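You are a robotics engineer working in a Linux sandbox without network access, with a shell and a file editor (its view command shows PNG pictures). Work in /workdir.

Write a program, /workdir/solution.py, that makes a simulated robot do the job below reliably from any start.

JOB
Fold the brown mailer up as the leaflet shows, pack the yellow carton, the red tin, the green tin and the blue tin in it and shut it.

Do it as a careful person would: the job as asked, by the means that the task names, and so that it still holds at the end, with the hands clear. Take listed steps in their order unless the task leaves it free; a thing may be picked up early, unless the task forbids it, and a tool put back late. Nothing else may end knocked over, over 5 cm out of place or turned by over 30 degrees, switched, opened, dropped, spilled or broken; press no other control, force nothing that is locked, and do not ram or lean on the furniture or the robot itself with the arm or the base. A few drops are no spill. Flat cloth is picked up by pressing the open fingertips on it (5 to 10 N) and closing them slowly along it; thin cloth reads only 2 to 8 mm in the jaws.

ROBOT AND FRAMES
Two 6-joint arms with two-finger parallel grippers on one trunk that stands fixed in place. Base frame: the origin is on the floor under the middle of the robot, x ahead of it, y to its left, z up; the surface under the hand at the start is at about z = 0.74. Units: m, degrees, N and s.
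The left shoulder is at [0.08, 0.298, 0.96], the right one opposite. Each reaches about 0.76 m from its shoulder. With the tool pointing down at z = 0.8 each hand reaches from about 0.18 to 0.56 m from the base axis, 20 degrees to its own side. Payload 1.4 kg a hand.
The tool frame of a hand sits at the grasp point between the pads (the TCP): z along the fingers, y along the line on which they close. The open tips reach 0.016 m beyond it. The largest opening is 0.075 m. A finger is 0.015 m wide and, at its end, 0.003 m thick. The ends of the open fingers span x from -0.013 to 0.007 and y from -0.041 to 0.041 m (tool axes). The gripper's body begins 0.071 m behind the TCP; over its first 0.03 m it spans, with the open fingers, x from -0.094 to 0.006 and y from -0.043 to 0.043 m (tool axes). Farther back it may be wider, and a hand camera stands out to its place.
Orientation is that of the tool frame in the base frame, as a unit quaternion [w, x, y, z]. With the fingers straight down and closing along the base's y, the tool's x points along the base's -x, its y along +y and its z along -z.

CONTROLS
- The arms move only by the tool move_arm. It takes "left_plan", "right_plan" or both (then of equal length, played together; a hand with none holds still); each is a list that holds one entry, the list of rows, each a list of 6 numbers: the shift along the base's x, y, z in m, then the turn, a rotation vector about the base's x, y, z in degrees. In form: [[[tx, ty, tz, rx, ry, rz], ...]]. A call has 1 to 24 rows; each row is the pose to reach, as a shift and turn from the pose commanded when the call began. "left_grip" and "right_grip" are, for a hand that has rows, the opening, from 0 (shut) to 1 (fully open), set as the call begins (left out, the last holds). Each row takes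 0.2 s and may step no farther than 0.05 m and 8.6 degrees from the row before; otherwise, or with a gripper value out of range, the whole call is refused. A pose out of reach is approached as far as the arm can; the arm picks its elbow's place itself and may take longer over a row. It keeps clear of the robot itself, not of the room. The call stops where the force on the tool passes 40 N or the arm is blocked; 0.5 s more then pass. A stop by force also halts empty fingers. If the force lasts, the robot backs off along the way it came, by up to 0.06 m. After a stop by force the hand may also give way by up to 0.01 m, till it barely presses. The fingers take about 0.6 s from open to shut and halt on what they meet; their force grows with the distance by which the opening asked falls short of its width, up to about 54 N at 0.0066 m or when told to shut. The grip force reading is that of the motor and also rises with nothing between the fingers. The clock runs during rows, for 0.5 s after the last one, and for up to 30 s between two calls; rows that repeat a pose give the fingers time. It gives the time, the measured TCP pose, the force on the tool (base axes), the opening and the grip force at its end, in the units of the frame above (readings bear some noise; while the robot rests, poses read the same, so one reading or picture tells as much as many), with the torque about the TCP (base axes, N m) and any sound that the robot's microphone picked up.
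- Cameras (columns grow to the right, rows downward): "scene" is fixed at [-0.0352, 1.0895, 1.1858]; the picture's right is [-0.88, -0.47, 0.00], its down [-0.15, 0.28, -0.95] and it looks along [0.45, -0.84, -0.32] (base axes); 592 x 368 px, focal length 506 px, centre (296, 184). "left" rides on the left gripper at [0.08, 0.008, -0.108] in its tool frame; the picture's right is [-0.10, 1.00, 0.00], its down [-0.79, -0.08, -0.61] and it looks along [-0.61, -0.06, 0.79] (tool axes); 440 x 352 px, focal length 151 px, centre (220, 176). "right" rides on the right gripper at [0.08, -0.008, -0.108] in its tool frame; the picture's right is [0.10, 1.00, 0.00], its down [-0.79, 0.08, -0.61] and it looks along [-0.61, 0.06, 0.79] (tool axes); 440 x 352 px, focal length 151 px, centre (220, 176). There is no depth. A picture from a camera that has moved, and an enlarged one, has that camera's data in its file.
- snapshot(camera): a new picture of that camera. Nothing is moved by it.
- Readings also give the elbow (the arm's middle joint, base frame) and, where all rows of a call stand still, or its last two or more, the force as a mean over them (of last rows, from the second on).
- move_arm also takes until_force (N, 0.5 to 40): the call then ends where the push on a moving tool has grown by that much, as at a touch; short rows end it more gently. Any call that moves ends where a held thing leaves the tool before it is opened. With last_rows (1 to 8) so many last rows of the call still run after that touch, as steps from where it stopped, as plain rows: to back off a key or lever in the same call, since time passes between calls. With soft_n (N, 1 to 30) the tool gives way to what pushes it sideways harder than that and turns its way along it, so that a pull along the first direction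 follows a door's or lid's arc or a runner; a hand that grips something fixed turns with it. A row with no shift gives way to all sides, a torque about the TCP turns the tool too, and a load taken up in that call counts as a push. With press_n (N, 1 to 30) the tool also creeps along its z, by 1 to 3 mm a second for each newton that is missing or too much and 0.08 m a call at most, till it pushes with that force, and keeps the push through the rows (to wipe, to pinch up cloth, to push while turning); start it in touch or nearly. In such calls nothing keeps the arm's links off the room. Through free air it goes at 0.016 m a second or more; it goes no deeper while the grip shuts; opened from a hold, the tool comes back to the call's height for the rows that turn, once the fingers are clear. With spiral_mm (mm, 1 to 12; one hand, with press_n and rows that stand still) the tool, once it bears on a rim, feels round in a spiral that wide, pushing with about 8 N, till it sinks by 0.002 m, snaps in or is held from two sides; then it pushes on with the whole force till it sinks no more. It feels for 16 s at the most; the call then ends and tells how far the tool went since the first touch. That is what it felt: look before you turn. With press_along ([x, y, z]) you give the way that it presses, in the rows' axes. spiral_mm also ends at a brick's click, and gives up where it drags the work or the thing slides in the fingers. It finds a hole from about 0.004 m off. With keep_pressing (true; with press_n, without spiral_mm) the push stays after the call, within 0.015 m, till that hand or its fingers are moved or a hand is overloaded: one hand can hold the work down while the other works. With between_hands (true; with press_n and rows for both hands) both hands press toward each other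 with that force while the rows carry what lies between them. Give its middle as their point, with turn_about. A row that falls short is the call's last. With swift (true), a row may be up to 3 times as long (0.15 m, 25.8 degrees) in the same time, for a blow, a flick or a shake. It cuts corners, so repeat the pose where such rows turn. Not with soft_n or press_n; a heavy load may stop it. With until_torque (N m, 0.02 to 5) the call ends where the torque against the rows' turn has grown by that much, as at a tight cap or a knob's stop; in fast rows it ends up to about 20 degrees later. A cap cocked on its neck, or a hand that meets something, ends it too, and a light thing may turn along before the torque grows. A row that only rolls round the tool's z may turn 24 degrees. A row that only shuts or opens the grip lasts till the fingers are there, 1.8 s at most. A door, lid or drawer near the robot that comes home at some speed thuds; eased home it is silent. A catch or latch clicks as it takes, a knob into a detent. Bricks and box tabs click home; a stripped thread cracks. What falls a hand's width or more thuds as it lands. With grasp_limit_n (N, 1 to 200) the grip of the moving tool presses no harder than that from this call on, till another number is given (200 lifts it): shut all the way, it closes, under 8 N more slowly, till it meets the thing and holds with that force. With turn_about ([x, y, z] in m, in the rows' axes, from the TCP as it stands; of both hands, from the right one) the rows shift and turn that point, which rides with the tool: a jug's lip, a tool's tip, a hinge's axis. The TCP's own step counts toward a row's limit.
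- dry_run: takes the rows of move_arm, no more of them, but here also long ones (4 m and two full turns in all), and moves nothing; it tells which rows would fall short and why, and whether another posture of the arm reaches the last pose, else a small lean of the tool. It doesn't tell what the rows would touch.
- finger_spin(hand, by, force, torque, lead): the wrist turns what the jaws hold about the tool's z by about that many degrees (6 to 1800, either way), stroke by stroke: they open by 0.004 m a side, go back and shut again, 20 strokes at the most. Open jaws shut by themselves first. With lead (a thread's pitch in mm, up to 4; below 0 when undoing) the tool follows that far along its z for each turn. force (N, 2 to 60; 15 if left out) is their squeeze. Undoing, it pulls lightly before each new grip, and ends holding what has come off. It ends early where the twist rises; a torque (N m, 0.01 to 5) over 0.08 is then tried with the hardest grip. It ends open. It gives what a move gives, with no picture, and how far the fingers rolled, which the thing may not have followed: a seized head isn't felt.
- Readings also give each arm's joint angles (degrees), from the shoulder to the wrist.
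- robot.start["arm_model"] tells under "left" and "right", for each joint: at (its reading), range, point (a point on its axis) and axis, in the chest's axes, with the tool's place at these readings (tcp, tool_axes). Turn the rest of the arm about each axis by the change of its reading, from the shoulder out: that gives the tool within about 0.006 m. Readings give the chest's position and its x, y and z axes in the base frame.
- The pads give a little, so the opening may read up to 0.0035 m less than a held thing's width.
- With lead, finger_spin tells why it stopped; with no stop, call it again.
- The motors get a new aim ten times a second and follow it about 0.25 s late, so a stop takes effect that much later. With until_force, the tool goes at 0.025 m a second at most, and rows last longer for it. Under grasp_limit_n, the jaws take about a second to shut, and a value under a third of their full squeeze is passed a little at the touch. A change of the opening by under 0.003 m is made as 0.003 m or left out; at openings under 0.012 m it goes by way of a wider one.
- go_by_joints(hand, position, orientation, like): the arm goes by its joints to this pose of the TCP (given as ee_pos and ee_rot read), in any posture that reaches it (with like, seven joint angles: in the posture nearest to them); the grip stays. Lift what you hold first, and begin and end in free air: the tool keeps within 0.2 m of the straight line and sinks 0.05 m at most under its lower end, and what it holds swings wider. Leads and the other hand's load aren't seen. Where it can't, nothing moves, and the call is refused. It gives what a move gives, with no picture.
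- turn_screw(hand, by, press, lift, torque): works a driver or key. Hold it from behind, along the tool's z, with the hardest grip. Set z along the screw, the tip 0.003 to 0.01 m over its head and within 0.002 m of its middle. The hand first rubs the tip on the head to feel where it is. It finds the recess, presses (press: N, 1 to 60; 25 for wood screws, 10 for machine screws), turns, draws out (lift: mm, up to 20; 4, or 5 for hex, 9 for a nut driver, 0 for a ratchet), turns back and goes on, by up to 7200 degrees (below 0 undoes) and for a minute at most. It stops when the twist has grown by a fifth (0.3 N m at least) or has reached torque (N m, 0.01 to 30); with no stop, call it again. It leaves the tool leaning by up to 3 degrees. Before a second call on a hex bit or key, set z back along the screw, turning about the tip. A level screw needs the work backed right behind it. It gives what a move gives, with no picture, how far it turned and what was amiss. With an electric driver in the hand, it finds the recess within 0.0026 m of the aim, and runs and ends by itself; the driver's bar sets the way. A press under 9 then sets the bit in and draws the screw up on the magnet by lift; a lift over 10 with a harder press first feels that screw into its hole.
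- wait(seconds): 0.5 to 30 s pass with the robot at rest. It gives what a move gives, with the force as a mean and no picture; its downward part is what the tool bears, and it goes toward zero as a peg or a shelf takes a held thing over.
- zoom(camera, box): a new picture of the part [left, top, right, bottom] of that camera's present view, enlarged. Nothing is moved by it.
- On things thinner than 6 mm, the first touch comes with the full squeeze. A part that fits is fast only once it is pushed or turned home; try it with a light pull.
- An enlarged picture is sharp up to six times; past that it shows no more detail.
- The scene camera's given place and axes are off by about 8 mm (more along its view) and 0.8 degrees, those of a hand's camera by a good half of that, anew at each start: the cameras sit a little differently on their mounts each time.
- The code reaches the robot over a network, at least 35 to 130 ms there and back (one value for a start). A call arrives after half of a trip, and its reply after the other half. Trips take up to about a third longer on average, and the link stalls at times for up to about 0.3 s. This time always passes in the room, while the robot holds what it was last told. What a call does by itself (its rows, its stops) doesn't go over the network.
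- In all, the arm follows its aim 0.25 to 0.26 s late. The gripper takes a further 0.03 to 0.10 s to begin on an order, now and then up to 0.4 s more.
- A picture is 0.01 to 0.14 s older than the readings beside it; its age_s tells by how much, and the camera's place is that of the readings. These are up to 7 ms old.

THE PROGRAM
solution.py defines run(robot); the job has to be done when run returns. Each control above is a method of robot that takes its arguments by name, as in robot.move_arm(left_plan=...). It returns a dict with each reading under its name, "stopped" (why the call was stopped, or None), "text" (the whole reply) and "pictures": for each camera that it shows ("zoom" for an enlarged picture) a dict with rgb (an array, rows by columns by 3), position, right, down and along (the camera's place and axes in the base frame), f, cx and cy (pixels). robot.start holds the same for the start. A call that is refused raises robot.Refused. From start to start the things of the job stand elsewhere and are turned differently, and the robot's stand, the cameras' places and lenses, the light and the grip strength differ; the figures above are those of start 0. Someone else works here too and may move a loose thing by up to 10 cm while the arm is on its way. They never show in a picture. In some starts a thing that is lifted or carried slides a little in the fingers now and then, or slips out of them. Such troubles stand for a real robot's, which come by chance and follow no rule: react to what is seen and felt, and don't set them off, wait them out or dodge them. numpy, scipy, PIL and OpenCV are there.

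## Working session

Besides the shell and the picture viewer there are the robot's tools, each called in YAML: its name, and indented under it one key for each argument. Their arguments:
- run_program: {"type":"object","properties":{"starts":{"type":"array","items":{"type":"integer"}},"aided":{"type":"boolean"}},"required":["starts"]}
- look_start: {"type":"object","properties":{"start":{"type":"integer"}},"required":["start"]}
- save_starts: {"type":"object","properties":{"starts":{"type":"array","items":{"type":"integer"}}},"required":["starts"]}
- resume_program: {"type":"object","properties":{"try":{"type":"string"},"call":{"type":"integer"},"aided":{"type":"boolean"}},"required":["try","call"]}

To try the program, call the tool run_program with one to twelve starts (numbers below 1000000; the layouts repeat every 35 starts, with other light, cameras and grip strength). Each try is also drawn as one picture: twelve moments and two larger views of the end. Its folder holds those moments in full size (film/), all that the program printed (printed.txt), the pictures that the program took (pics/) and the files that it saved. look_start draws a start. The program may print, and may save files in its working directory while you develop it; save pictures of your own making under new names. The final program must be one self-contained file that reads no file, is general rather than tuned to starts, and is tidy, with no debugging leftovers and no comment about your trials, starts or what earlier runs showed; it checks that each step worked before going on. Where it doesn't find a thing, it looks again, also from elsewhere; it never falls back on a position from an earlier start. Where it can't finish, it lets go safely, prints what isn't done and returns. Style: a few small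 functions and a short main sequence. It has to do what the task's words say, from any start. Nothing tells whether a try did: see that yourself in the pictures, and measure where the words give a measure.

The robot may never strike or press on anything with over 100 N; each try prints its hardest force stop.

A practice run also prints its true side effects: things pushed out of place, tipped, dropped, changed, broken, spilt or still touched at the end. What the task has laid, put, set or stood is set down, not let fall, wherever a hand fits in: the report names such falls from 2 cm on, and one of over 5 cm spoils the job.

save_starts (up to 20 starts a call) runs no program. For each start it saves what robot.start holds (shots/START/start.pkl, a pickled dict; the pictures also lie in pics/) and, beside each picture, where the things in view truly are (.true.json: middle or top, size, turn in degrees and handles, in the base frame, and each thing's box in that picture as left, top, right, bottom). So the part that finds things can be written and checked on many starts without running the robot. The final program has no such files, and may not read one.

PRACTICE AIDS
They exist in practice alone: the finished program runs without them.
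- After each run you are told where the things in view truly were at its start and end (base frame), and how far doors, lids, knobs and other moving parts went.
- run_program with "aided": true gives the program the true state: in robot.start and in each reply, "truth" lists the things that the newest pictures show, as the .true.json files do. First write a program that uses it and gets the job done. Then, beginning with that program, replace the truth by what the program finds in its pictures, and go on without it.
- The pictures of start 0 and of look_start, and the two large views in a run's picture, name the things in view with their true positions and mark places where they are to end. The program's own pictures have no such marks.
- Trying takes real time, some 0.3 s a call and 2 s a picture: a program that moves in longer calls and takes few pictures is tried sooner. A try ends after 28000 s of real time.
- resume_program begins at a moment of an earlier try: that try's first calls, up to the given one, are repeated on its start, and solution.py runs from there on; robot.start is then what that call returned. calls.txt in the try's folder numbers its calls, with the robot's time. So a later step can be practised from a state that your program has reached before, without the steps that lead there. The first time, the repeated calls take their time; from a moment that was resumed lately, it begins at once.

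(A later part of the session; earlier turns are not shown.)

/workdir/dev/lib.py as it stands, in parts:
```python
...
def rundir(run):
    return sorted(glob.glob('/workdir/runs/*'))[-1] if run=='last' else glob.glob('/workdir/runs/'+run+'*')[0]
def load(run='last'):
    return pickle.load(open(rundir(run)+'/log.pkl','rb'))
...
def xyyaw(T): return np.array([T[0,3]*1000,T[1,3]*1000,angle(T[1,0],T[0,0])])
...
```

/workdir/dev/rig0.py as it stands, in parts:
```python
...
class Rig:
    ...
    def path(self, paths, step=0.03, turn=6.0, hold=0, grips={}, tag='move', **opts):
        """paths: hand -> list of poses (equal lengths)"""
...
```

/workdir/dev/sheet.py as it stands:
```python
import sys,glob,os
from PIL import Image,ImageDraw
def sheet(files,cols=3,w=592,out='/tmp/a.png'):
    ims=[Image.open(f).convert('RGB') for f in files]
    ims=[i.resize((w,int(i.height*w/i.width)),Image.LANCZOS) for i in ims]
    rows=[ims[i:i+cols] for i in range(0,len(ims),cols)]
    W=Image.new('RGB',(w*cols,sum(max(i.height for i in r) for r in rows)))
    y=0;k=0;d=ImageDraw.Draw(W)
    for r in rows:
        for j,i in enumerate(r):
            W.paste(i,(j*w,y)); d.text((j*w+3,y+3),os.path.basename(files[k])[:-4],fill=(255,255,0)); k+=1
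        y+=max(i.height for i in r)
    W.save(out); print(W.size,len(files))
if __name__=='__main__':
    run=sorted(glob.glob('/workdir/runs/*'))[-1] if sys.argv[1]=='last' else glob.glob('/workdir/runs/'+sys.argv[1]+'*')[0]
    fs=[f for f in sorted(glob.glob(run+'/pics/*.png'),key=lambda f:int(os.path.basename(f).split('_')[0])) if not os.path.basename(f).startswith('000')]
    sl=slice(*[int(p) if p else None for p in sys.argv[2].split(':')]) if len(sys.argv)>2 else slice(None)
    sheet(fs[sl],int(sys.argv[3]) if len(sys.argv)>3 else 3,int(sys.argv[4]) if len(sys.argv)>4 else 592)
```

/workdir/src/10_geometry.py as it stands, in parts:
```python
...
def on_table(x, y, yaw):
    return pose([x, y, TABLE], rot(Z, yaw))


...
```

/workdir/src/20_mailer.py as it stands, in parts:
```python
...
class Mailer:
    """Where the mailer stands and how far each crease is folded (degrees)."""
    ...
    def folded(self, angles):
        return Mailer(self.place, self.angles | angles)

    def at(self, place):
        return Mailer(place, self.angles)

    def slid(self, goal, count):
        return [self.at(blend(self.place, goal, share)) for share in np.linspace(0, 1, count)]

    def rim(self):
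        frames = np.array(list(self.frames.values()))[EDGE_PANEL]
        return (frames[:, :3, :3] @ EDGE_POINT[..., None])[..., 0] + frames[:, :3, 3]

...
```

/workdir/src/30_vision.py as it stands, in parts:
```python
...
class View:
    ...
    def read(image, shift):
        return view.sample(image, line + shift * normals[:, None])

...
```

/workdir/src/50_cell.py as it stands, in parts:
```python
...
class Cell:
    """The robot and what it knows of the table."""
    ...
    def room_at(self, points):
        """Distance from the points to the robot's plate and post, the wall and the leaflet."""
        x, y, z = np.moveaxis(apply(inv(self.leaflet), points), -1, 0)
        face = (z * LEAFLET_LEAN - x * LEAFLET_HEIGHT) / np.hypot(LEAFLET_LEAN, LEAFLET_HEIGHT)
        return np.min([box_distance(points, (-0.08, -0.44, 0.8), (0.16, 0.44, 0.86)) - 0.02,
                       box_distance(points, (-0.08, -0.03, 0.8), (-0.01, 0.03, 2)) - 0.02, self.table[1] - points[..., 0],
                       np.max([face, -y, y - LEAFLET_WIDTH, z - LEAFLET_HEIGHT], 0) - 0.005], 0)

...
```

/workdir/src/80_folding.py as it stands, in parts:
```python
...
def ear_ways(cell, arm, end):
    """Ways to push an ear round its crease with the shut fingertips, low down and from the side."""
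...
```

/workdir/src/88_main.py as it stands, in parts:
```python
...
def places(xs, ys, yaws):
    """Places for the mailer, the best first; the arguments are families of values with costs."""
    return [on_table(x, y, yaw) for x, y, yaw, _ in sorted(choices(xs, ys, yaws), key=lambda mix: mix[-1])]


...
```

View /workdir/runs/073_start8/film.png

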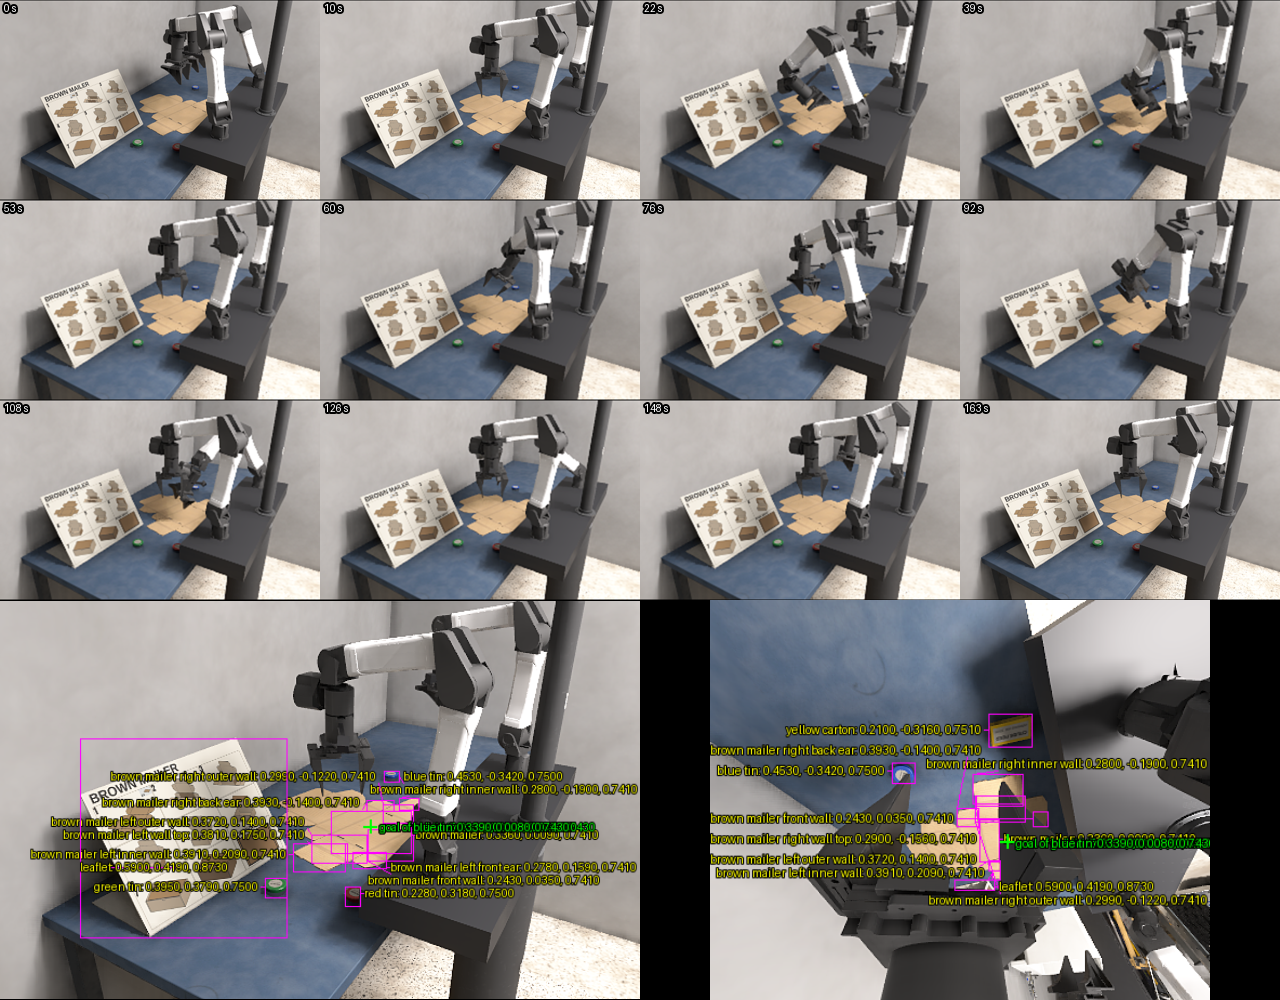

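```bash
cd /workdir && awk '$1>=206 && $1<=224' runs/073_start7/trace.txt | cut -c1-170; echo; awk '$1>=302 && $1<=317' runs/073_start7/trace.txt | cut -c1-170; cat > dev/t4.py <<'EOF'
exec(open('/workdir/dev/lib.py').read())
L=load(sys.argv[1]); names=sys.argv[2:]
TN={'front':'front wall','back':'back wall','lid':'lid','LFE':'left front ear','LBE':'left back ear','LW':'left lid wing','LO':'left outer wall','LT':'left wall top','LI':'left inner wall'}
MN={'front':'front','back':'back','lid':'lid','LFE':'left front ear','LBE':'left back ear','LW':'left wing','LO':'left outer','LT':'left top','LI':'left inner'}
last=None; tr={}
for e in L:
    if 'pic' not in e: continue
    for t in e['r'].get('truth') or []:
        if 'now' in t: tr[t['name'][13:]]=(t['now'],e['n'])
    if e['kw'].get('camera')=='scene':
        a=e['mailer'][1]
        print(e['n'],*[f"{n}={a[MN[n]]:.0f}({tr.get(TN[n],(np.nan,0))[0]:.0f}{'' if tr.get(TN[n],(0,0))[1]>e['n']-3 else '?'})" for n in names])
EOF
python3 dev/t4.py 073_start7 front back lid LFE LBE LI LO LT | sed -n '18,48p'
```

```text
206 r n16 tip[-96.5 -51.2  32.7] miss[-1.7  0.3  0.8] F[-0.1 -0.6  1.5] gap 75.1 lead[0. 0. 0. 0. 0. 0.] travel<approach<pry_up
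210 r n4 tip[-96.1 -50.7  12. ] miss[-1.1  0.3  2.2] F[-0.6  0.2  2.6] gap 75.1 lead[0. 0. 0. 0. 0. 0.] approach<pry_up<do
211 r n2 tip[-95.5 -50.1   9.2] miss[-0.3  0.2 -0.7] F[-1.1 -1.1  2.5] gap 75.1 lead[-0.   0.3  0.2 -0.7  0.3  0.3] settle<approach<pry_up
212 r n4 tip[-94.1 -49.1   1.1] miss[ 1.2 -0.   0.3] F[0.4 2.  7.8] gap 74.9 lead[-0.   0.3  0.2 -0.7  0.3  0.3] press_down<pry_up<do
213 r n2 tip[-93.9 -48.9   1.2] miss[ 1.5 -0.2 -0.7] F[2.4 2.2 5.9] gap 74.9 lead[-0.   0.3  0.2 -0.7  0.3  0.3] press_down<pry_up<do
214 r n2 tip[-94.2 -49.2   0.6] miss[ 1.1 -0.1 -0.6] F[-1.5 -0.2 17. ] gap 74.9 lead[-0.   0.3  0.2 -0.7  0.3  0.3] press_down<pry_up<do
215 r n2 tip[-94.2 -50.7  -0.4] miss[-0.1 -1.  -1.6] F[ 2.   2.4 24.1] gap 74.9 lead[-0.   0.3  0.2 -0.7  0.3  0.3] press_down<pry_up<do
216 r n2 tip[-95.3 -50.1   0. ] miss[-0.2  1.1  0.4] F[ 2.2  1.1 23.9] gap 74.9 lead[0. 0. 0. 0. 0. 0.] pry_up<do<work
217 r n6 tip[-94.9 -50.5  -0. ] miss[-0.3  0.6  0.3] F[ 1.7  1.9 22.6] gap 68.2 lead[0. 0. 0. 0. 0. 0.] pry_up<do<work
218 r n4 tip[-93.3 -49.5   7.7] miss[ 1.2 -0.   0.2] F[-2.2  2.  20.8] gap 67.9 lead[0. 0. 0. 0. 0. 0.] pry_up<do<work
219 r n4 tip[-89.5 -48.9  13.2] miss[ 2.6 -1.  -1.6] F[-1.4 -0.4 10.4] gap 52.6 lead[0. 0. 0. 0. 0. 0.] pry_up<do<work
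220 r n4 tip[-84.7 -48.7  17.6] miss[ 3.3 -1.5 -3.7] F[-2.9 -0.2  8.4] gap 49.1 lead[0. 0. 0. 0. 0. 0.] pry_up<do<work
221 r n4 tip[-80.3 -49.1  22.1] miss[ 2.5 -1.1 -4.7] F[-4.6 -0.3  9.1] gap 49.0 lead[0. 0. 0. 0. 0. 0.] pry_up<do<work
222 r n6 tip[-89.7 -48.7  12.8] miss[ 2.6 -0.8 -2.1] F[3.9 0.2 6.9] gap 49.1 lead[0. 0. 0. 0. 0. 0.] pry_up<do<work
223 r n4 tip[-97.9 -49.2  19.1] miss[-5.   5.7  4.1] F[3.1 1.6 5.2] gap 74.5 lead[0. 0. 0. 0. 0. 0.] pry_up<do<work
224 r n4 tip[-80.7 -49.6  53.9] miss[ 0.1  0.3 -1.2] F[ 0.7  1.1 -3. ] gap 75.1 lead[0. 0. 0. 0. 0. 0.] let_go<pry_up<do

302 r n4 tip[-95.7 -50.   12.5] miss[-0.3  0.5  2.6] F[-0.4 -1.2  2. ] gap 75.1 lead[0. 0. 0. 0. 0. 0.] approach<pry_up<do
303 r n2 tip[-94.5 -49.5   8.9] miss[ 0.8 -0.2 -1. ] F[0.  1.  2.1] gap 75.1 lead[-0.   0.3  0.3 -0.8  0.2  0.1] settle<approach<pry_up
304 r n2 tip[-95.1 -50.6   8.5] miss[-0.4 -0.3 -1.4] F[ 3.1  1.9 -1.7] gap 75.1 lead[ 0.2 -0.1  0.6 -0.8  0.4  0.3] settle<approach<pry_up
305 r n2 tip[-95.3 -50.4   9.8] miss[-0.5 -0.1 -0.1] F[ 1.7  0.6 -2.2] gap 75.1 lead[ 0.1 -0.4  0.6 -0.7  0.3  0.4] settle<approach<pry_up
306 r n4 tip[-95.3 -49.2   2.2] miss[0.5 0.6 1.3] F[ 0.7 -0.4  2.4] gap 75.1 lead[ 0.1 -0.4  0.6 -0.7  0.3  0.4] press_down<pry_up<do
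307 r n2 tip[-95.1 -48.9   1.7] miss[ 0.8  0.7 -0.2] F[-0.2 -1.3  3.9] gap 74.9 lead[ 0.1 -0.4  0.6 -0.7  0.3  0.4] press_down<pry_up<do
308 r n2 tip[-95.  -49.    1.2] miss[ 0.6  0.6 -0.5] F[2.5 1.5 7.8] gap 74.9 lead[ 0.1 -0.4  0.6 -0.7  0.3  0.4] press_down<pry_up<do
309 r n2 tip[-95.4 -49.2   0.7] miss[ 0.2  0.8 -1. ] F[ 1.2  0.4 15.4] gap 74.9 lead[ 0.1 -0.4  0.6 -0.7  0.3  0.4] press_down<pry_up<do
310 r n2 tip[-96.1 -49.3   0.4] miss[-0.5  0.4 -0.3] F[ 2.7  1.4 17.3] gap 74.9 lead[0. 0. 0. 0. 0. 0.] pry_up<do<work
311 r n6 tip[-95.5 -49.2   0.3] miss[-0.1 -0.  -0.4] F[-0.4  0.1 17.2] gap 67.1 lead[0. 0. 0. 0. 0. 0.] pry_up<do<work
312 r n4 tip[-94.1 -49.2   7.7] miss[ 0.4 -0.4 -0.1] F[-2.6  1.9 19.9] gap 65.9 lead[0. 0. 0. 0. 0. 0.] pry_up<do<work
313 r n4 tip[-92.2 -49.   14.9] miss[ 0.3 -0.2 -0.1] F[-1.5  1.1 14.7] gap 61.4 lead[0. 0. 0. 0. 0. 0.] pry_up<do<work
314 r n4 tip[-88.  -49.1  21.2] miss[ 0.5 -0.5 -0.2] F[-3.2  0.9 12.3] gap 60.7 lead[0. 0. 0. 0. 0. 0.] pry_up<do<work
315 r n4 tip[-82.  -49.   26.1] miss[ 1.1 -1.1 -0.8] F[-3.3  0.4 11.8] gap 60.7 lead[0. 0. 0. 0. 0. 0.] pry_up<do<work
316 r n6 tip[-93.5 -49.1  15.9] miss[-0.4  0.7  0.9] F[ 3.3  0.1 12.5] gap 60.5 lead[0. 0. 0. 0. 0. 0.] pry_up<do<work
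317 r n4 tip[-97.8 -49.6  20. ] miss[-2.9  2.8  1.9] F[2.  0.5 1.2] gap 74.9 lead[0. 0. 0. 0. 0. 0.] pry_up<do<work
274 front=26(7) back=-0(-0) lid=-0(0) LFE=-0(0?) LBE=0(0?) LI=0(-0?) LO=0(0?) LT=0(0?)
278 front=6(7) back=-0(-0) lid=-0(0?) LFE=-0(0) LBE=0(0?) LI=0(-0?) LO=0(0) LT=0(0)
297 front=26(8) back=-0(-0) lid=-0(0) LFE=-0(0?) LBE=0(0?) LI=0(-0?) LO=0(0?) LT=0(0?)
301 front=6(8) back=-0(-0) lid=-0(0?) LFE=-0(-0) LBE=0(0?) LI=0(-0?) LO=0(0) LT=0(0)
322 front=26(23) back=-0(-0) lid=-0(-0) LFE=-0(-0?) LBE=0(0?) LI=0(-0?) LO=0(0?) LT=0(0?)
327 front=19(23) back=-0(-0) lid=-0(-0) LFE=-0(-0?) LBE=0(0) LI=0(-0?) LO=0(0) LT=0(0)
360 front=87(90) back=-0(0) lid=-0(-0) LFE=-20(-0?) LBE=0(0?) LI=0(-0?) LO=0(0?) LT=0(0?)
364 front=88(90) back=-0(0) lid=-0(-0?) LFE=-25(-25) LBE=0(0) LI=0(-0) LO=0(0) LT=0(0)
391 front=89(86) back=50(49) lid=4(1) LFE=-25(-25?) LBE=0(0?) LI=0(-0?) LO=0(0?) LT=0(0?)
395 front=85(86) back=48(49) lid=3(1?) LFE=-25(-25) LBE=0(0) LI=0(-0) LO=0(0) LT=0(0)
424 front=85(85) back=88(86) lid=3(1) LFE=-25(-25?) LBE=-17(0?) LI=0(-0?) LO=0(0?) LT=0(0?)
428 front=84(85) back=88(86) lid=1(1) LFE=-25(-25) LBE=-12(-12) LI=0(0) LO=-0(0) LT=0(-0)
456 front=85(85) back=87(86) lid=1(0) LFE=-25(-25?) LBE=-12(-12?) LI=0(0?) LO=-0(0?) LT=0(-0?)
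463 front=84(85?) back=88(86?) lid=-0(0?) LFE=-25(-25) LBE=-12(-12) LI=0(0) LO=-0(0) LT=0(-0)
486 front=84(74) back=88(79) lid=-0(0) LFE=-25(-25?) LBE=-12(-12?) LI=0(0?) LO=-0(0?) LT=0(-0?)
493 front=75(74?) back=79(79?) lid=-1(0?) LFE=-21(-18) LBE=-12(-12) LI=0(0) LO=-0(0) LT=0(0)
519 front=75(76) back=79(79) lid=-1(0) LFE=-21(-18?) LBE=-12(-12?) LI=0(0?) LO=-0(0?) LT=0(0?)
524 front=77(76) back=79(79) lid=-1(0) LFE=-22(-19) LBE=-12(-12) LI=0(0) LO=-0(-0) LT=0(0)
546 front=74(76) back=79(79) lid=-0(0) LFE=-19(-19?) LBE=-12(-12?) LI=16(0?) LO=-0(-0?) LT=0(0?)
550 front=77(76) back=79(79) lid=-0(0) LFE=-22(-19?) LBE=-12(-12?) LI=13(0?) LO=-0(-0?) LT=0(0?)
569 front=75(76) back=79(79) lid=-1(0) LFE=-21(-19?) LBE=-12(-12?) LI=14(0?) LO=-0(-0?) LT=0(0?)
573 front=75(76) back=79(79) lid=-1(0) LFE=-20(-19?) LBE=-12(-12?) LI=14(0?) LO=-0(0) LT=0(0?)
601 front=75(90) back=79(78) lid=-1(0) LFE=84(-19?) LBE=-12(-12?) LI=15(0?) LO=-0(0?) LT=0(0?)
609 front=77(90?) back=78(78?) lid=-0(0?) LFE=84(11) LBE=-12(-12) LI=14(17) LO=-0(0) LT=0(0)
636 front=77(88) back=78(78) lid=-0(0) LFE=84(11?) LBE=-12(-12?) LI=14(17?) LO=-0(0?) LT=0(0?)
641 front=83(88) back=78(78) lid=-0(0) LFE=84(8) LBE=-12(-12?) LI=14(17?) LO=-0(0?) LT=0(0?)
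670 front=86(88) back=78(75) lid=1(0) LFE=84(8?) LBE=84(-12?) LI=14(17?) LO=-0(0?) LT=0(0?)
675 front=87(88) back=75(75) lid=-0(0) LFE=84(8) LBE=83(85) LI=14(17?) LO=-0(0) LT=0(0?)
703 front=88(84) back=75(75) lid=-1(0) LFE=84(8?) LBE=83(85?) LI=14(17?) LO=-0(0?) LT=0(0?)
708 front=86(84) back=75(75) lid=-0(0) LFE=84(8) LBE=83(85) LI=14(17?) LO=-0(0) LT=0(0?)
739 front=83(84) back=75(77) lid=-1(0) LFE=84(8?) LBE=83(85?) LI=14(17?) LO=-0(0?) LT=0(0?)
```

```bash
cd /workdir && for r in "191 199" "238 245" "261 268" "284 291" "533 540" "556 563"; do set -- $r; awk -v a=$1 -v b=$2 '$1>=a && $1<=b' runs/073_start7/trace.txt | cut -c1-90; echo; done; grep -n "pry" runs/0[5-7][0-9]*/printed.txt | grep -v 073 | head -20 | cut -c1-200
```

```text
191 r n2 tip[ 203.2 -117.4    3.1] miss[-4.   1.1 -1.8] F[-1.7  0.3 24.4] gap 74.9 lead[ 0
192 r n2 tip[ 201.1 -119.4    1.9] miss[-2.8  0.3 -1.1] F[-1.3  0.7 24.2] gap 74.9 lead[0.
193 r n6 tip[ 201.9 -118.4    2.5] miss[-1.5  0.4 -0.6] F[-2.3  1.1 24.5] gap 67.9 lead[0.
194 r n3 tip[ 201.8 -116.5    8.7] miss[ 1.   0.9 -0.1] F[-2.2 -1.1 22.9] gap 66.2 lead[0.
195 r n3 tip[ 203.9 -119.1   15.5] miss[-0.9 -3.   0.3] F[-2.6 -0.8 15.6] gap 52.4 lead[0.
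196 r n3 tip[ 203.3 -115.4   20. ] miss[-0.6 -2.2 -0.9] F[-3.7 -0.6 11.5] gap 51.7 lead[0.
197 r n3 tip[ 203.7 -111.    24.8] miss[ 0.  -2.1 -1.4] F[ 5.7 -0.3 10.7] gap 49.5 lead[0.
198 r n5 tip[ 204.5 -121.    16.6] miss[-2.  -4.5  1.3] F[-3.4  0.7 13.6] gap 49.5 lead[0.
199 r n4 tip[ 205.4 -128.4   22.4] miss[-5.  -4.9  3.5] F[ 3.1 -0.4  4. ] gap 74.9 lead[0.

238 r n2 tip[-94.5 -49.9   0.1] miss[ 0.3 -0.3 -1.3] F[-0.2  4.  22.6] gap 74.9 lead[-0.1 
239 r n2 tip[-95.1 -50.    0.3] miss[-0.4  0.4  0.2] F[ 2.3  1.9 20.1] gap 74.9 lead[0. 0.
240 r n6 tip[-94.9 -50.    0.3] miss[-0.3  0.2  0.2] F[ 1.1  1.5 19.5] gap 67.9 lead[0. 0.
241 r n4 tip[-94.1 -49.7   7.9] miss[0.3 0.2 0. ] F[-0.2  2.9 19.1] gap 66.4 lead[0. 0. 0.
242 r n4 tip[-88.8 -48.5  12.9] miss[ 2.9 -1.5 -2.2] F[3.2 0.9 7.2] gap 49.9 lead[0. 0. 0.
243 r n4 tip[-85.6 -48.6  18. ] miss[ 2.5 -1.  -3.6] F[-4.4  0.1  7.7] gap 49.7 lead[0. 0.
244 r n4 tip[-80.1 -48.7  21.7] miss[ 2.6 -1.3 -5.4] F[-5.8  2.2  7.6] gap 49.7 lead[0. 0.
245 r n6 tip[-89.8 -48.4  12.7] miss[ 2.5 -0.8 -2.5] F[ 4.6 -0.5  7.9] gap 49.9 lead[0. 0.

261 r n2 tip[-94.  -49.8  -0. ] miss[ 0.7 -0.6 -1.3] F[ 1.   2.6 22.7] gap 74.5 lead[-0.1 
262 r n2 tip[-94.8 -50.    0.1] miss[-0.6  0.5  0.2] F[-0.1  0.5 23.4] gap 74.5 lead[0. 0.
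263 r n6 tip[-94.4 -50.    0.2] miss[-0.3  0.3  0.2] F[-0.5  0.4 22.3] gap 69.1 lead[0. 0.
264 r n4 tip[-93.3 -49.4   8.2] miss[ 0.6 -0.   0.3] F[-1.4  1.8 18.2] gap 67.3 lead[0. 0.
265 r n4 tip[-89.8 -48.4  13.1] miss[ 2.1 -0.3 -2.1] F[-0.6 -0.9  9.3] gap 53.3 lead[0. 0.
266 r n4 tip[-85.1 -48.2  17.5] miss[ 2.7 -0.7 -4.3] F[-5.   1.2  6.2] gap 49.9 lead[0. 0.
267 r n4 tip[-79.8 -48.1  21.8] miss[ 2.8 -0.7 -5.6] F[-6.2  1.6  6.2] gap 49.9 lead[0. 0.
268 r n6 tip[-89.1 -47.9  12.9] miss[ 2.8 -0.7 -2.4] F[ 5.4 -0.7  7. ] gap 49.9 lead[0. 0.

284 r n2 tip[-94.3 -49.7   0.3] miss[ 0.6 -0.3 -0.9] F[ 2.3  2.3 22.4] gap 74.7 lead[ 0.  
285 r n2 tip[-94.8 -49.5   0.5] miss[-0.1  0.5  0.2] F[-0.8 -2.2 20.1] gap 74.7 lead[0. 0.
286 r n6 tip[-94.6 -49.6   0.6] miss[-0.   0.4  0.2] F[-1.4 -0.1 19.8] gap 67.5 lead[0. 0.
287 r n4 tip[-93.4 -49.1   8. ] miss[ 0.8 -0.1 -0.1] F[-3.5  1.9 19. ] gap 65.9 lead[0. 0.
288 r n4 tip[-89.  -48.4  12.9] miss[ 2.4 -1.4 -2.4] F[-1.3  0.5 12.1] gap 52.4 lead[0. 0.
289 r n4 tip[-84.7 -47.9  17.1] miss[ 3.1 -1.4 -4.5] F[-3.3  2.   4.1] gap 49.0 lead[0. 0.
290 r n4 tip[-79.7 -47.8  21.5] miss[ 3.2 -1.2 -5.7] F[-2.1  0.8  5. ] gap 49.0 lead[0. 0.
291 r n6 tip[-88.9 -47.3  12.8] miss[ 3.4 -0.9 -2.5] F[3.7 0.2 6. ] gap 49.0 lead[0. 0. 0.

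533 r n2 tip[ -1.8 204.5   0.6] miss[-0.2  0.1 -0.6] F[-2.3 -0.7 23.7] gap 74.9 lead[0. 0.
534 r n6 tip[ -2.1 203.8   0.9] miss[-0.5 -0.6 -0.4] F[ 0.1  0.  21.1] gap 67.7 lead[0. 0.
535 r n4 tip[ -2.3 201.3   8. ] miss[-0.1 -1.7 -0.5] F[-0.4  0.5 24.8] gap 67.3 lead[0. 0.
536 r n4 tip[ -2.3 199.7  15.5] miss[-0.  -1.1 -0.1] F[-0.6 -1.8 21.9] gap 65.0 lead[0. 0.
537 r n4 tip[ -2.7 195.6  22.5] miss[-0.4 -1.5  0.3] F[ 0.1 -2.3 15.3] gap 64.1 lead[0. 0.
538 r n4 tip[ -1.9 191.6  27.6] miss[ 0.2 -0.3 -0.2] F[-0.9 -0.6 13.7] gap 57.4 lead[0. 0.
539 r n6 tip[ -2.  203.4  16.6] miss[-0.1  2.2  0.8] F[-2.4 -2.6 12.9] gap 57.4 lead[0. 0.
540 r n4 tip[  1.7 208.5  22.2] miss[3.2 5.2 3.4] F[ 1.3  1.5 -0.3] gap 74.3 lead[0. 0. 0.

556 r n2 tip[ -11.6 -204.9    2.8] miss[-3.6  0.8 -1. ] F[-1.6  0.6 25.9] gap 74.3 lead[-0
557 r n2 tip[ -11.5 -205.7    3.2] miss[ 0.1 -0.7  0.4] F[ 2.1  0.  19.6] gap 74.3 lead[0.
558 r n6 tip[ -11.  -205.4    3.1] miss[ 0.6 -0.4  0.3] F[-0.9 -0.2 20.4] gap 67.9 lead[0.
559 r n4 tip[ -10.8 -203.7   10.9] miss[0.1 1.  0.2] F[ 0.5 -2.2 21.2] gap 67.3 lead[0. 0.
560 r n4 tip[ -10.5 -203.5   18.6] miss[ 0.6 -0.9  0.5] F[ 2.1 -1.2 13. ] gap 58.7 lead[0.
561 r n4 tip[ -10.5 -200.    25.9] miss[ 0.6 -1.3  1.3] F[-1.7 -2.2 11. ] gap 55.1 lead[0.
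562 r n4 tip[ -11.1 -195.    32. ] miss[ 0.1 -1.6  1.9] F[-1.8 -2.5 11.8] gap 51.8 lead[0.
563 r n6 tip[ -11.2 -207.5   21. ] miss[ 0.3 -4.7  2.8] F[ 0.4  0.7 10.2] gap 51.7 lead[0.

runs/051_start14/printed.txt:33:pry left inner left 4.18907962015539 51.50000000000001 [ 0.4 -0.  -0.9]
runs/051_start14/printed.txt:42:pry right inner right 3.311365108728342 51.500000000000014 [ 0.4  0.  -0.9]
runs/052_start14/printed.txt:10:pry left inner left 5.153090851119899 51.500000000000014 [ 0.3 -0.  -1. ]
runs/052_start14/printed.txt:19:pry right inner right 5.314975081534765 51.500000000000014 [ 0.3  0.  -1. ]
```

```bash
cd /workdir && cat >> dev/lib.py <<'EOF'
def state(run,n):
    s=pickle.load(open(f'{rundir(run)}/state_{n}.pkl','rb')); cell=Cell.__new__(Cell); cell.__dict__.update(s['rest'])
    def make(cls,d):
        o=cls.__new__(cls); o.__dict__.update(d); return o
    cell.arms={h:make(Arm,d) for h,d in s['arms'].items()}; cell.scene=make(View,s['scene']); cell.mailer=Mailer(*s['mailer'])
    cell.items={k:make(Item,d) for k,d in s['items'].items()}
    return cell
def fmt(a): return ' '.join(f'{k}={v:.0f}' for k,v in a.items() if abs(v)>1.5)
EOF
cat > dev/t5.py <<'EOF'
exec(open('/workdir/dev/lib.py').read())
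cell=state('073_start7',601); cell.items={}
print(fmt(cell.mailer.angles))
cell.mailer=cell.mailer.at(on_table(.39,-.11,1))
real=rank
for back in (78,84,88):
  for lid in (0,):
    cell.mailer=cell.mailer.folded({'back':back,'lid':lid})
    rank=real
    s=ear_ways(cell,cell.arms['left'],'back'); print(back,[round(x.score,1) for x in s])
    if back==78:
        rank=why_not; ear_ways(cell,cell.arms['left'],'back')
rank=real
cell=state('073_start8',73)
print(xyyaw(cell.leaflet),cell.table,xyyaw(cell.mailer.place))
for g in places({0.39: 0, 0.41: 1, 0.37: 1, 0.355: 3}, {-0.1: 0, -0.06: 0.6, -0.14: 0.5, -0.18: 2}, {-42: 0, -50: 0.7, -36: 1.2})[:12]:
    print(xyyaw(g),[round(cell.room_at(shape.rim()).min()*1000) for shape in cell.mailer.slid(g,7)])
EOF
python3 dev/t5.py
```

```text
front=77 back=78 left front ear=84 left back ear=-12 left inner=14 right front ear=-15 right back ear=-12 right inner=17
78 []
975 ways 168 in reach; best reach 46.7950183588579
763 cost 2.0999999999999996 reach 36 [-0.07 -0.81 -0.59] [ 0.05  0.59 -0.81] [(('fixed', 0), np.float64(-12.7)), (('table', 0), np.float64(-11.0)), (('left wing', 0), np.float64(-9.2)), (('left wing', 2), np.float64(-7.9))]
776 cost 3.0999999999999996 reach 36 [-0.07 -0.81 -0.59] [ 0.05  0.59 -0.81] [(('fixed', 0), np.float64(-12.7)), (('table', 0), np.float64(-11.0)), (('left wing', 0), np.float64(-9.2)), (('left wing', 2), np.float64(-8.3))]
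750 cost 3.0999999999999996 reach 36 [-0.07 -0.81 -0.59] [ 0.05  0.59 -0.81] [(('fixed', 0), np.float64(-12.7)), (('table', 0), np.float64(-11.0)), (('left inner', 7), np.float64(-10.6)), (('left wing', 0), np.float64(-9.2))]
385 cost 3.0999999999999996 reach 38 [-0.05 -0.61 -0.79] [-0.44  0.72 -0.53] [(('left wing', 7), np.float64(-13.1)), (('fixed', 0), np.float64(-12.7)), (('left wing', 3), np.float64(-12.4)), (('left wing', 6), np.float64(-12.2))]
581 cost 2.4 reach 44 [-0.06 -0.72 -0.69] [ 0.06  0.69 -0.72] [(('left wing', 1), np.float64(-13.7)), (('left wing', 2), np.float64(-10.6)), (('left wing', 0), np.float64(-10.4)), (('left wing', 3), np.float64(-6.5))]
555 cost 2.4 reach 44 [-0.06 -0.72 -0.69] [ 0.06  0.69 -0.72] [(('left wing', 1), np.float64(-13.7)), (('left wing', 0), np.float64(-10.4)), (('left wing', 2), np.float64(-9.0)), (('left wing', 3), np.float64(-3.2))]
84 []
88 []
[475.18 193.02  -4.  ] (np.float64(0.12000000000000038), np.float64(0.755000000000001)) [327.33   4.22 -16.89]
[ 390. -100.  -42.] [18, -2, 9, 21, 26, 45, 45]
[ 390. -140.  -42.] [18, 4, 18, 35, 45, 45, 45]
[390. -60. -42.] [18, -4, 3, 4, 12, 16, 32]
[ 390. -100.  -50.] [18, 0, 10, 21, 34, 40, 40]
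[ 410. -100.  -42.] [18, -3, 7, 20, 26, 48, 57]
[ 370. -100.  -42.] [18, -1, 11, 21, 27, 40, 39]
[ 390. -100.  -36.] [18, -1, 9, 17, 25, 42, 54]
[ 390. -140.  -50.] [18, 7, 18, 30, 41, 40, 40]
[390. -60. -50.] [18, -5, 0, 7, 7, 27, 40]
[ 410. -140.  -42.] [18, 4, 16, 26, 52, 54, 57]
[ 370. -140.  -42.] [18, 4, 21, 40, 40, 40, 39]
[410. -60. -42.] [18, -7, -2, 0, 0, 14, 31]
```

```bash
cd /workdir && awk '$1>=457 && $1<=483' runs/073_start7/trace.txt | cut -c1-100; python3 - <<'EOF'
import pickle,numpy as np
L=pickle.load(open('/workdir/dev/layouts.pkl','rb'))
print(type(L), list(L)[:3] if isinstance(L,dict) else len(L))
k=list(L)[0]; print({a:(b if not isinstance(b,dict) else '...') for a,b in L[k].items()} if isinstance(L[k],dict) else L[k])
EOF
cat dev/feas.py dev/t3.py
```

```text
457 l n17 tip[-40.6 134.2  33.5] miss[-1.  0. -1.] F[-5.9  6.1  0.8] gap 0.0 lead[0. 0. 0. 0. 0. 0.]
459 r n31 tip[  40.6 -195.2   34.1] miss[ 0.2 -0.5  1.3] F[ 2.9 -0.8 -1.5] gap 0.0 lead[0. 0. 0. 0. 
460 l n2 tip[-40.4 134.3  33.4] miss[-0.8 -0.1 -1.1] F[-3.   3.7  0.6] gap 0.0 lead[0. 0. 0. 0. 0. 0
464 l n4 tip[-39.4 134.8  14.7] miss[ 0.2 -0.7  2.2] F[0.7 0.4 2. ] gap 0.0 lead[0. 0. 0. 0. 0. 0.] 
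465 l n2 tip[-40.7 135.7  12.5] miss[ 0.1  0.9 -0. ] F[ 0.6 -1.2  2.2] gap 0.0 lead[-0.  -0.1  0.6 -
466 l n4 tip[-43.7 135.4   3.5] miss[-1.7  3.1  0. ] F[-7.2  5.9  4.6] gap 0.0 lead[-0.  -0.1  0.6 -
467 l n2 tip[-44.1 134.1   2.8] miss[-3.1  2.6 -1.7] F[ 1.8 -4.4  6.4] gap 0.0 lead[-0.  -0.1  0.6 -
468 l n2 tip[-44.2 134.7   1.9] miss[-2.6  3.  -0.8] F[-4.7  4.7  9.4] gap 0.0 lead[-0.  -0.1  0.6 -
469 l n2 tip[-44.5 134.4   1.5] miss[-3.   3.1 -1.2] F[-5.1  5.6 11.2] gap 0.0 lead[-0.  -0.1  0.6 -
470 r n2 tip[  41.  -195.2   34. ] miss[-0.1 -0.3  1.2] F[ 2.1 -0.5 -0.8] gap 0.0 lead[0. 0. 0. 0. 0
471 r n4 tip[  40.8 -195.4   12.8] miss[ 0.2 -0.9  2. ] F[-1.6 -0.3  2.1] gap 0.0 lead[0. 0. 0. 0. 0
472 r n2 tip[  39.5 -195.    10.2] miss[-0.3  0.3 -0.6] F[0.8 1.1 2.5] gap 0.0 lead[-0.   0.4  0.4 -
473 r n4 tip[  38.6 -194.5    3.2] miss[-0.4  1.4  1.4] F[-1.4 -2.6 20.9] gap 0.0 lead[-0.   0.4  0.
474 r n2 tip[  39.  -194.9    3.2] miss[-0.4  0.8  0.4] F[ 1.  -4.  16.5] gap 0.0 lead[-0.   0.4  0.
475 r n2 tip[  39.  -194.9    3.2] miss[-0.4  0.8  0. ] F[ 0.6 -4.  17.1] gap 0.0 lead[-0.   0.4  0.
476 r n2 tip[  39.  -194.9    3.2] miss[-0.4  0.8  0. ] F[ 0.3 -4.7 16.3] gap 0.0 lead[-0.   0.4  0.
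477 l n10 tip[-79.  108.8   1.6] miss[ 7.9 -2.4 -1.4] F[ 6.1 -3.2  7.2] gap 0.0 lead[-0.  -0.1  0.6 
477 r n10 tip[  87.1 -182.7    3.6] miss[-12.6   9.4   0.4] F[-6.6  4.  11.8] gap 0.0 lead[-0.   0.4
478 l n8 tip[-122.    57.7    1.3] miss[-0.8 -0.3 -1.4] F[ 3.8 -2.1  6.4] gap 0.0 lead[ 0.1 -0.  -0.
478 r n8 tip[ 158.4 -137.     3.4] miss[ 5.2 -1.7  0.2] F[-7.8  3.9 11.6] gap 0.0 lead[ 0.  -0.2  0.
479 l n8 tip[-148.4    4.     1.6] miss[-3.   4.4 -1.1] F[ 5.1 -1.4  6.6] gap 0.0 lead[ 0.  -0.1  0.
479 r n8 tip[186.9 -89.7   3.6] miss[-0.6 -3.4  0.4] F[-10.1   2.1   9.8] gap 0.0 lead[-0.1 -0.2  0.
480 l n1 tip[-147.4    3.7    1.5] miss[-2.6  3.4 -1.2] F[-0.2  6.2  6.8] gap 0.0 lead[ 0.1  0.2 -0.
480 r n1 tip[186.9 -88.9   3.5] miss[ 0.2 -2.9  0.4] F[-9.8  0.4 10.6] gap 0.0 lead[ 0.1  0.1 -0.2 -
481 l n5 tip[-147.6    5.9   50.9] miss[ 1.6  1.4 -0.6] F[ 0.9 -1.7 -3. ] gap 0.0 lead[0. 0. 0. 0. 0
481 r n5 tip[186.9 -88.1  51.7] miss[ 0.7  0.5 -1.8] F[ 1.2 -1.1 -2.3] gap 0.0 lead[0. 0. 0. 0. 0. 0
482 r n19 tip[-114.7 -185.2  234.3] miss[ 1.5 -0.1  0.3] F[ 2.5 -0.8  2.1] gap 0.0 lead[0. 0. 0. 0. 
483 l n23 tip[-19.3 506.5 234.4] miss[-0.2 -0.2  0.4] F[-1.1 -0.4  1.3] gap 0.0 lead[0. 0. 0. 0. 0. 
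<class 'dict'> [0, 1, 2]
{'mailer': array([[ 0.98162718,  0.190809  ,  0.        ,  0.394     ],
       [-0.190809  ,  0.98162718,  0.        ,  0.09      ],
       [ 0.        ,  0.        ,  1.        ,  0.74      ],
       [ 0.        ,  0.        ,  0.        ,  1.        ]]), 'leaflet': array([[ 0.99756405,  0.06975647,  0.        ,  0.50017675],
       [-0.06975647,  0.99756405,  0.        ,  0.28801764],
       [ 0.        ,  0.        ,  1.        ,  0.74      ],
       [ 0.        ,  0.        ,  0.        ,  1.        ]]), 'items': '...'}
exec(open('/workdir/dev/lib.py').read())
import time
class Fake:
    def __init__(s,start): s.start=start
def blank_cell(s=14):
    d,T=shot(s); cell=Cell(Fake(d)); cell.leaflet=on_table(2,2,0); return cell
STAGES={'end':END_WALLS,'side':SIDE_WALLS,'flaps':FLAPS,'lid':LID}
def angles_before(stage):
    a={}
    for k,folds in STAGES.items():
        if k==stage: return a
        for f in folds: a|=f.leaves|dict.fromkeys(f.locks,90)
        if k=='end': a|={'front':84,'back':84,'lid':0}
def scores(cell,stage,place,only=None):
    cell.mailer=Mailer(place,angles_before(stage)); out=[]; ts=[]
    for i,f in enumerate(STAGES[stage]):
        if only is None or i in only:
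            t=time.time(); p=f.plan(cell); ts.append(time.time()-t)
            out.append('   --    ' if p is None else f'{p[1].arm.name[0]}{p[1].score:3.0f}'+(f'/{p[2].score:3.0f} ' if p[2] else '     '))
        cell.mailer=cell.mailer.folded(f.leaves|dict.fromkeys(f.locks,90))
    return ' '.join(out),np.array(ts)
if __name__=='__main__':
    cell=blank_cell()
    for stage,p in (('end',(0.39,-0.06,-36)),('side',(0.39,-0.06,0)),('flaps',(0.37,-0.05,0)),('lid',(0.35,-0.02,-30))):
        print(stage,*scores(cell,stage,on_table(*p)))
exec(open('/workdir/dev/feas.py').read().split("if __name__")[0])
import time
L=pickle.load(open('/workdir/dev/layouts.pkl','rb'))
P1=places({0.39: 0, 0.41: 1, 0.37: 1, 0.355: 3}, {-0.1: 0, -0.06: 0.6, -0.14: 0.5, -0.18: 2}, {-42: 0, -50: 0.7, -36: 1.2})
for s,l in L.items():
    if len(sys.argv)>1 and s not in eval(sys.argv[1]): continue
    t0=time.time()
    cell=blank_cell(s); cell.mailer=Mailer(l['mailer']); cell.leaflet=l['leaflet']
    fit_mailer([cell.scene],cell.mailer,slide=(0.01,0.01),reaches=(25,25,16,8,8,6,4,3,3)); cell.table=find_table(cell.scene,cell.mailer.place[0,3])
    try:
        p=P1[choose_place(cell,END_WALLS,P1)]
    except Failed as e: print(s,e); continue
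    st=next_stop(cell,p)
    shapes=cell.mailer.slid(st,7)+[cell.mailer.at(p)]; d=[[round(k.score) for k in drag_ways(cell,cell.mailer.slid(blend(cell.mailer.place,st,sh),7))] for sh in (1,0.6)]
    cell.items={k:Item(k,v) for k,v in l['items'].items()}; out=[]
    def move_item(cell,name,targets):
        take,put=plan_move(cell,name,targets)
        if take is None:
            out.append(f'{name} NUDGE {[(round(k.score),(k.tools[2]-k.tools[1])[:2,3]) for k in nudge_ways(cell,name)]} {len(targets)}'); cell.items.pop(name); return
        out.append(f'{name[0]}:{take.arm.name[0]}{take.score:.0f}/{put.score:.0f}'); cell.items[name]=Item(name,on_table(*put.tools[2][:2,3],0))
    clear_away(cell,shapes); out.append('|')
    cell.mailer=Mailer(on_table(0.39,-0.07,1),angles_before('flaps'))
    for name,(u,v) in PACKED.items():
        if name in cell.items: move_item(cell,name,[(0,cell.mailer.place@pose([u,v,CARD]))])
    print(s,xyyaw(p),xyyaw(st)[0],d,*out,f'{time.time()-t0:.0f}',flush=True)
```

```bash
cd /workdir && python3 - <<'EOF'
exec(open('/workdir/dev/lib.py').read())
L=pickle.load(open('/workdir/dev/layouts.pkl','rb'))
for s,l in L.items(): print(s,xyyaw(l['mailer']).round(),xyyaw(l['leaflet']).round(),*[(v[:2,3]*1000).round() for v in l['items'].values()])
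EOF
grep -n zoom runs/073_start8/calls.txt | head; ls runs/073_start8/pics | grep png | head -30 | tr '\n' ' '; ls runs/073_start14/pics | grep png | tail -5
```

```text
0 [394.  90. -11.] [500. 288.  -4.] [201. -98.] [266. 393.] [445. 396.] [ 204. -244.]
1 [426. 153. -13.] [647. 278.   2.] [ 611. -138.] [585. 323.] [581. 423.] [ 497. -311.]
2 [309. -28.  -8.] [572. 169.   6.] [ 377. -406.] [398. 273.] [448. 178.] [ 259. -339.]
3 [409.  44. -12.] [545. 228.   0.] [ 407. -295.] [297. 311.] [390. 312.] [ 498. -206.]
4 [424. -16. -32.] [670. 153.   0.] [ 609. -336.] [519. 417.] [523. 294.] [ 473. -329.]
5 [333. -50.   0.] [535. 153.   0.] [ 304. -343.] [274. 276.] [427. 250.] [ 425. -421.]
6 [442. -16.   9.] [687. 121.  10.] [ 637. -343.] [516. 260.] [558. 176.] [ 351. -370.]
7 [283. -76. -32.] [503.  49.  -6.] [ 206. -376.] [274. 206.] [417. 220.] [ 289. -523.]
8 [336.   9. -15.] [475. 208.  -4.] [ 210. -316.] [228. 318.] [395. 379.] [ 453. -342.]
9 [366.  75.   1.] [606. 274.  14.] [ 323. -299.] [300. 374.] [384. 387.] [ 511. -189.]
10 [449.  20.  -8.] [597. 203.   2.] [ 553. -351.] [322. 293.] [507. 404.] [ 302. -232.]
11 [411. -43. -16.] [647. 188.   2.] [ 425. -440.] [342. 206.] [535. 300.] [ 684. -270.]
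12 [326. -21. -12.] [540. 233.   4.] [ 453. -303.] [269. 283.] [454. 360.] [ 249. -343.]
13 [270.  81. -12.] [542. 234.   6.] [ 552. -126.] [342. 406.] [445. 379.] [ 306. -299.]
14 [372.  43.  -2.] [592. 258.   2.] [ 529. -175.] [313. 359.] [526. 245.] [ 270. -250.]
15 [416. -66.   7.] [640. 208.   4.] [ 643. -285.] [432. 281.] [532. 264.] [ 344. -382.]
16 [273.  24. -19.] [512. 181.  10.] [ 391. -291.] [209. 271.] [327. 313.] [ 492. -257.]
17 [ 324. -134.    8.] [600.  48.   0.] [ 546. -324.] [237. 205.] [452. 162.] [ 400. -450.]
18 [406.   4. -14.] [580. 130.  -8.] [ 454. -366.] [322. 264.] [525. 279.] [ 692. -243.]
19 [439. -25. -16.] [629. 262.  12.] [ 516. -301.] [448. 313.] [438. 482.] [ 317. -322.]
19:19 39.8 s zoom
25:25 53.4 s zoom
31:31 57.0 s zoom
32:32 57.1 s zoom
53:53 105.3 s zoom
54:54 105.5 s zoom
73:73 151.5 s zoom
78:78 152.3 s zoom
000_left.png 000_right.png 000_scene.png 004_scene.png 006_left.png 009_left.png 013_left.png 015_left.png 018_left.png 020_left.png 023_left.png 024_zoom.png 027_left.png 029_left.png 032_zoom.png 033_left.png 034_right.png 035_scene.png 037_left.png 038_zoom.png 039_zoom.png 042_left.png 044_left.png 047_left.png 049_left.png 052_left.png 054_left.png 057_left.png 061_left.png 065_right.png 061_right.png
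064_right.png
068_zoom.png
069_left.png
070_right.png
```

```bash
cd /workdir && ls runs/073_start14/pics | grep png | tail -12 | tr '\n' ' '; grep -n -E "snapshot|zoom" runs/073_start14/calls.txt | tail -8; python3 - <<'EOF'
import sys; sys.path.insert(0,'dev')
from sheet import sheet
import glob
fs=sorted(glob.glob('runs/073_start14/pics/*.png'))[-3:]
sheet(['runs/073_start8/pics/023_left.png','runs/073_start8/pics/024_zoom.png','runs/073_start8/pics/032_zoom.png']+fs,3,440)
EOF
```

```text
046_right.png 049_right.png 052_right.png 053_zoom.png 054_zoom.png 056_right.png 059_right.png 061_right.png 064_right.png 068_zoom.png 069_left.png 070_right.png 42:42 84.9 s zoom
44:44 87.8 s snapshot
46:46 91.9 s snapshot
48:48 96.8 s snapshot
50:50 101.8 s snapshot
53:53 112.0 s zoom
54:54 112.2 s snapshot
55:55 112.4 s snapshot
(1320, 704) 6
```

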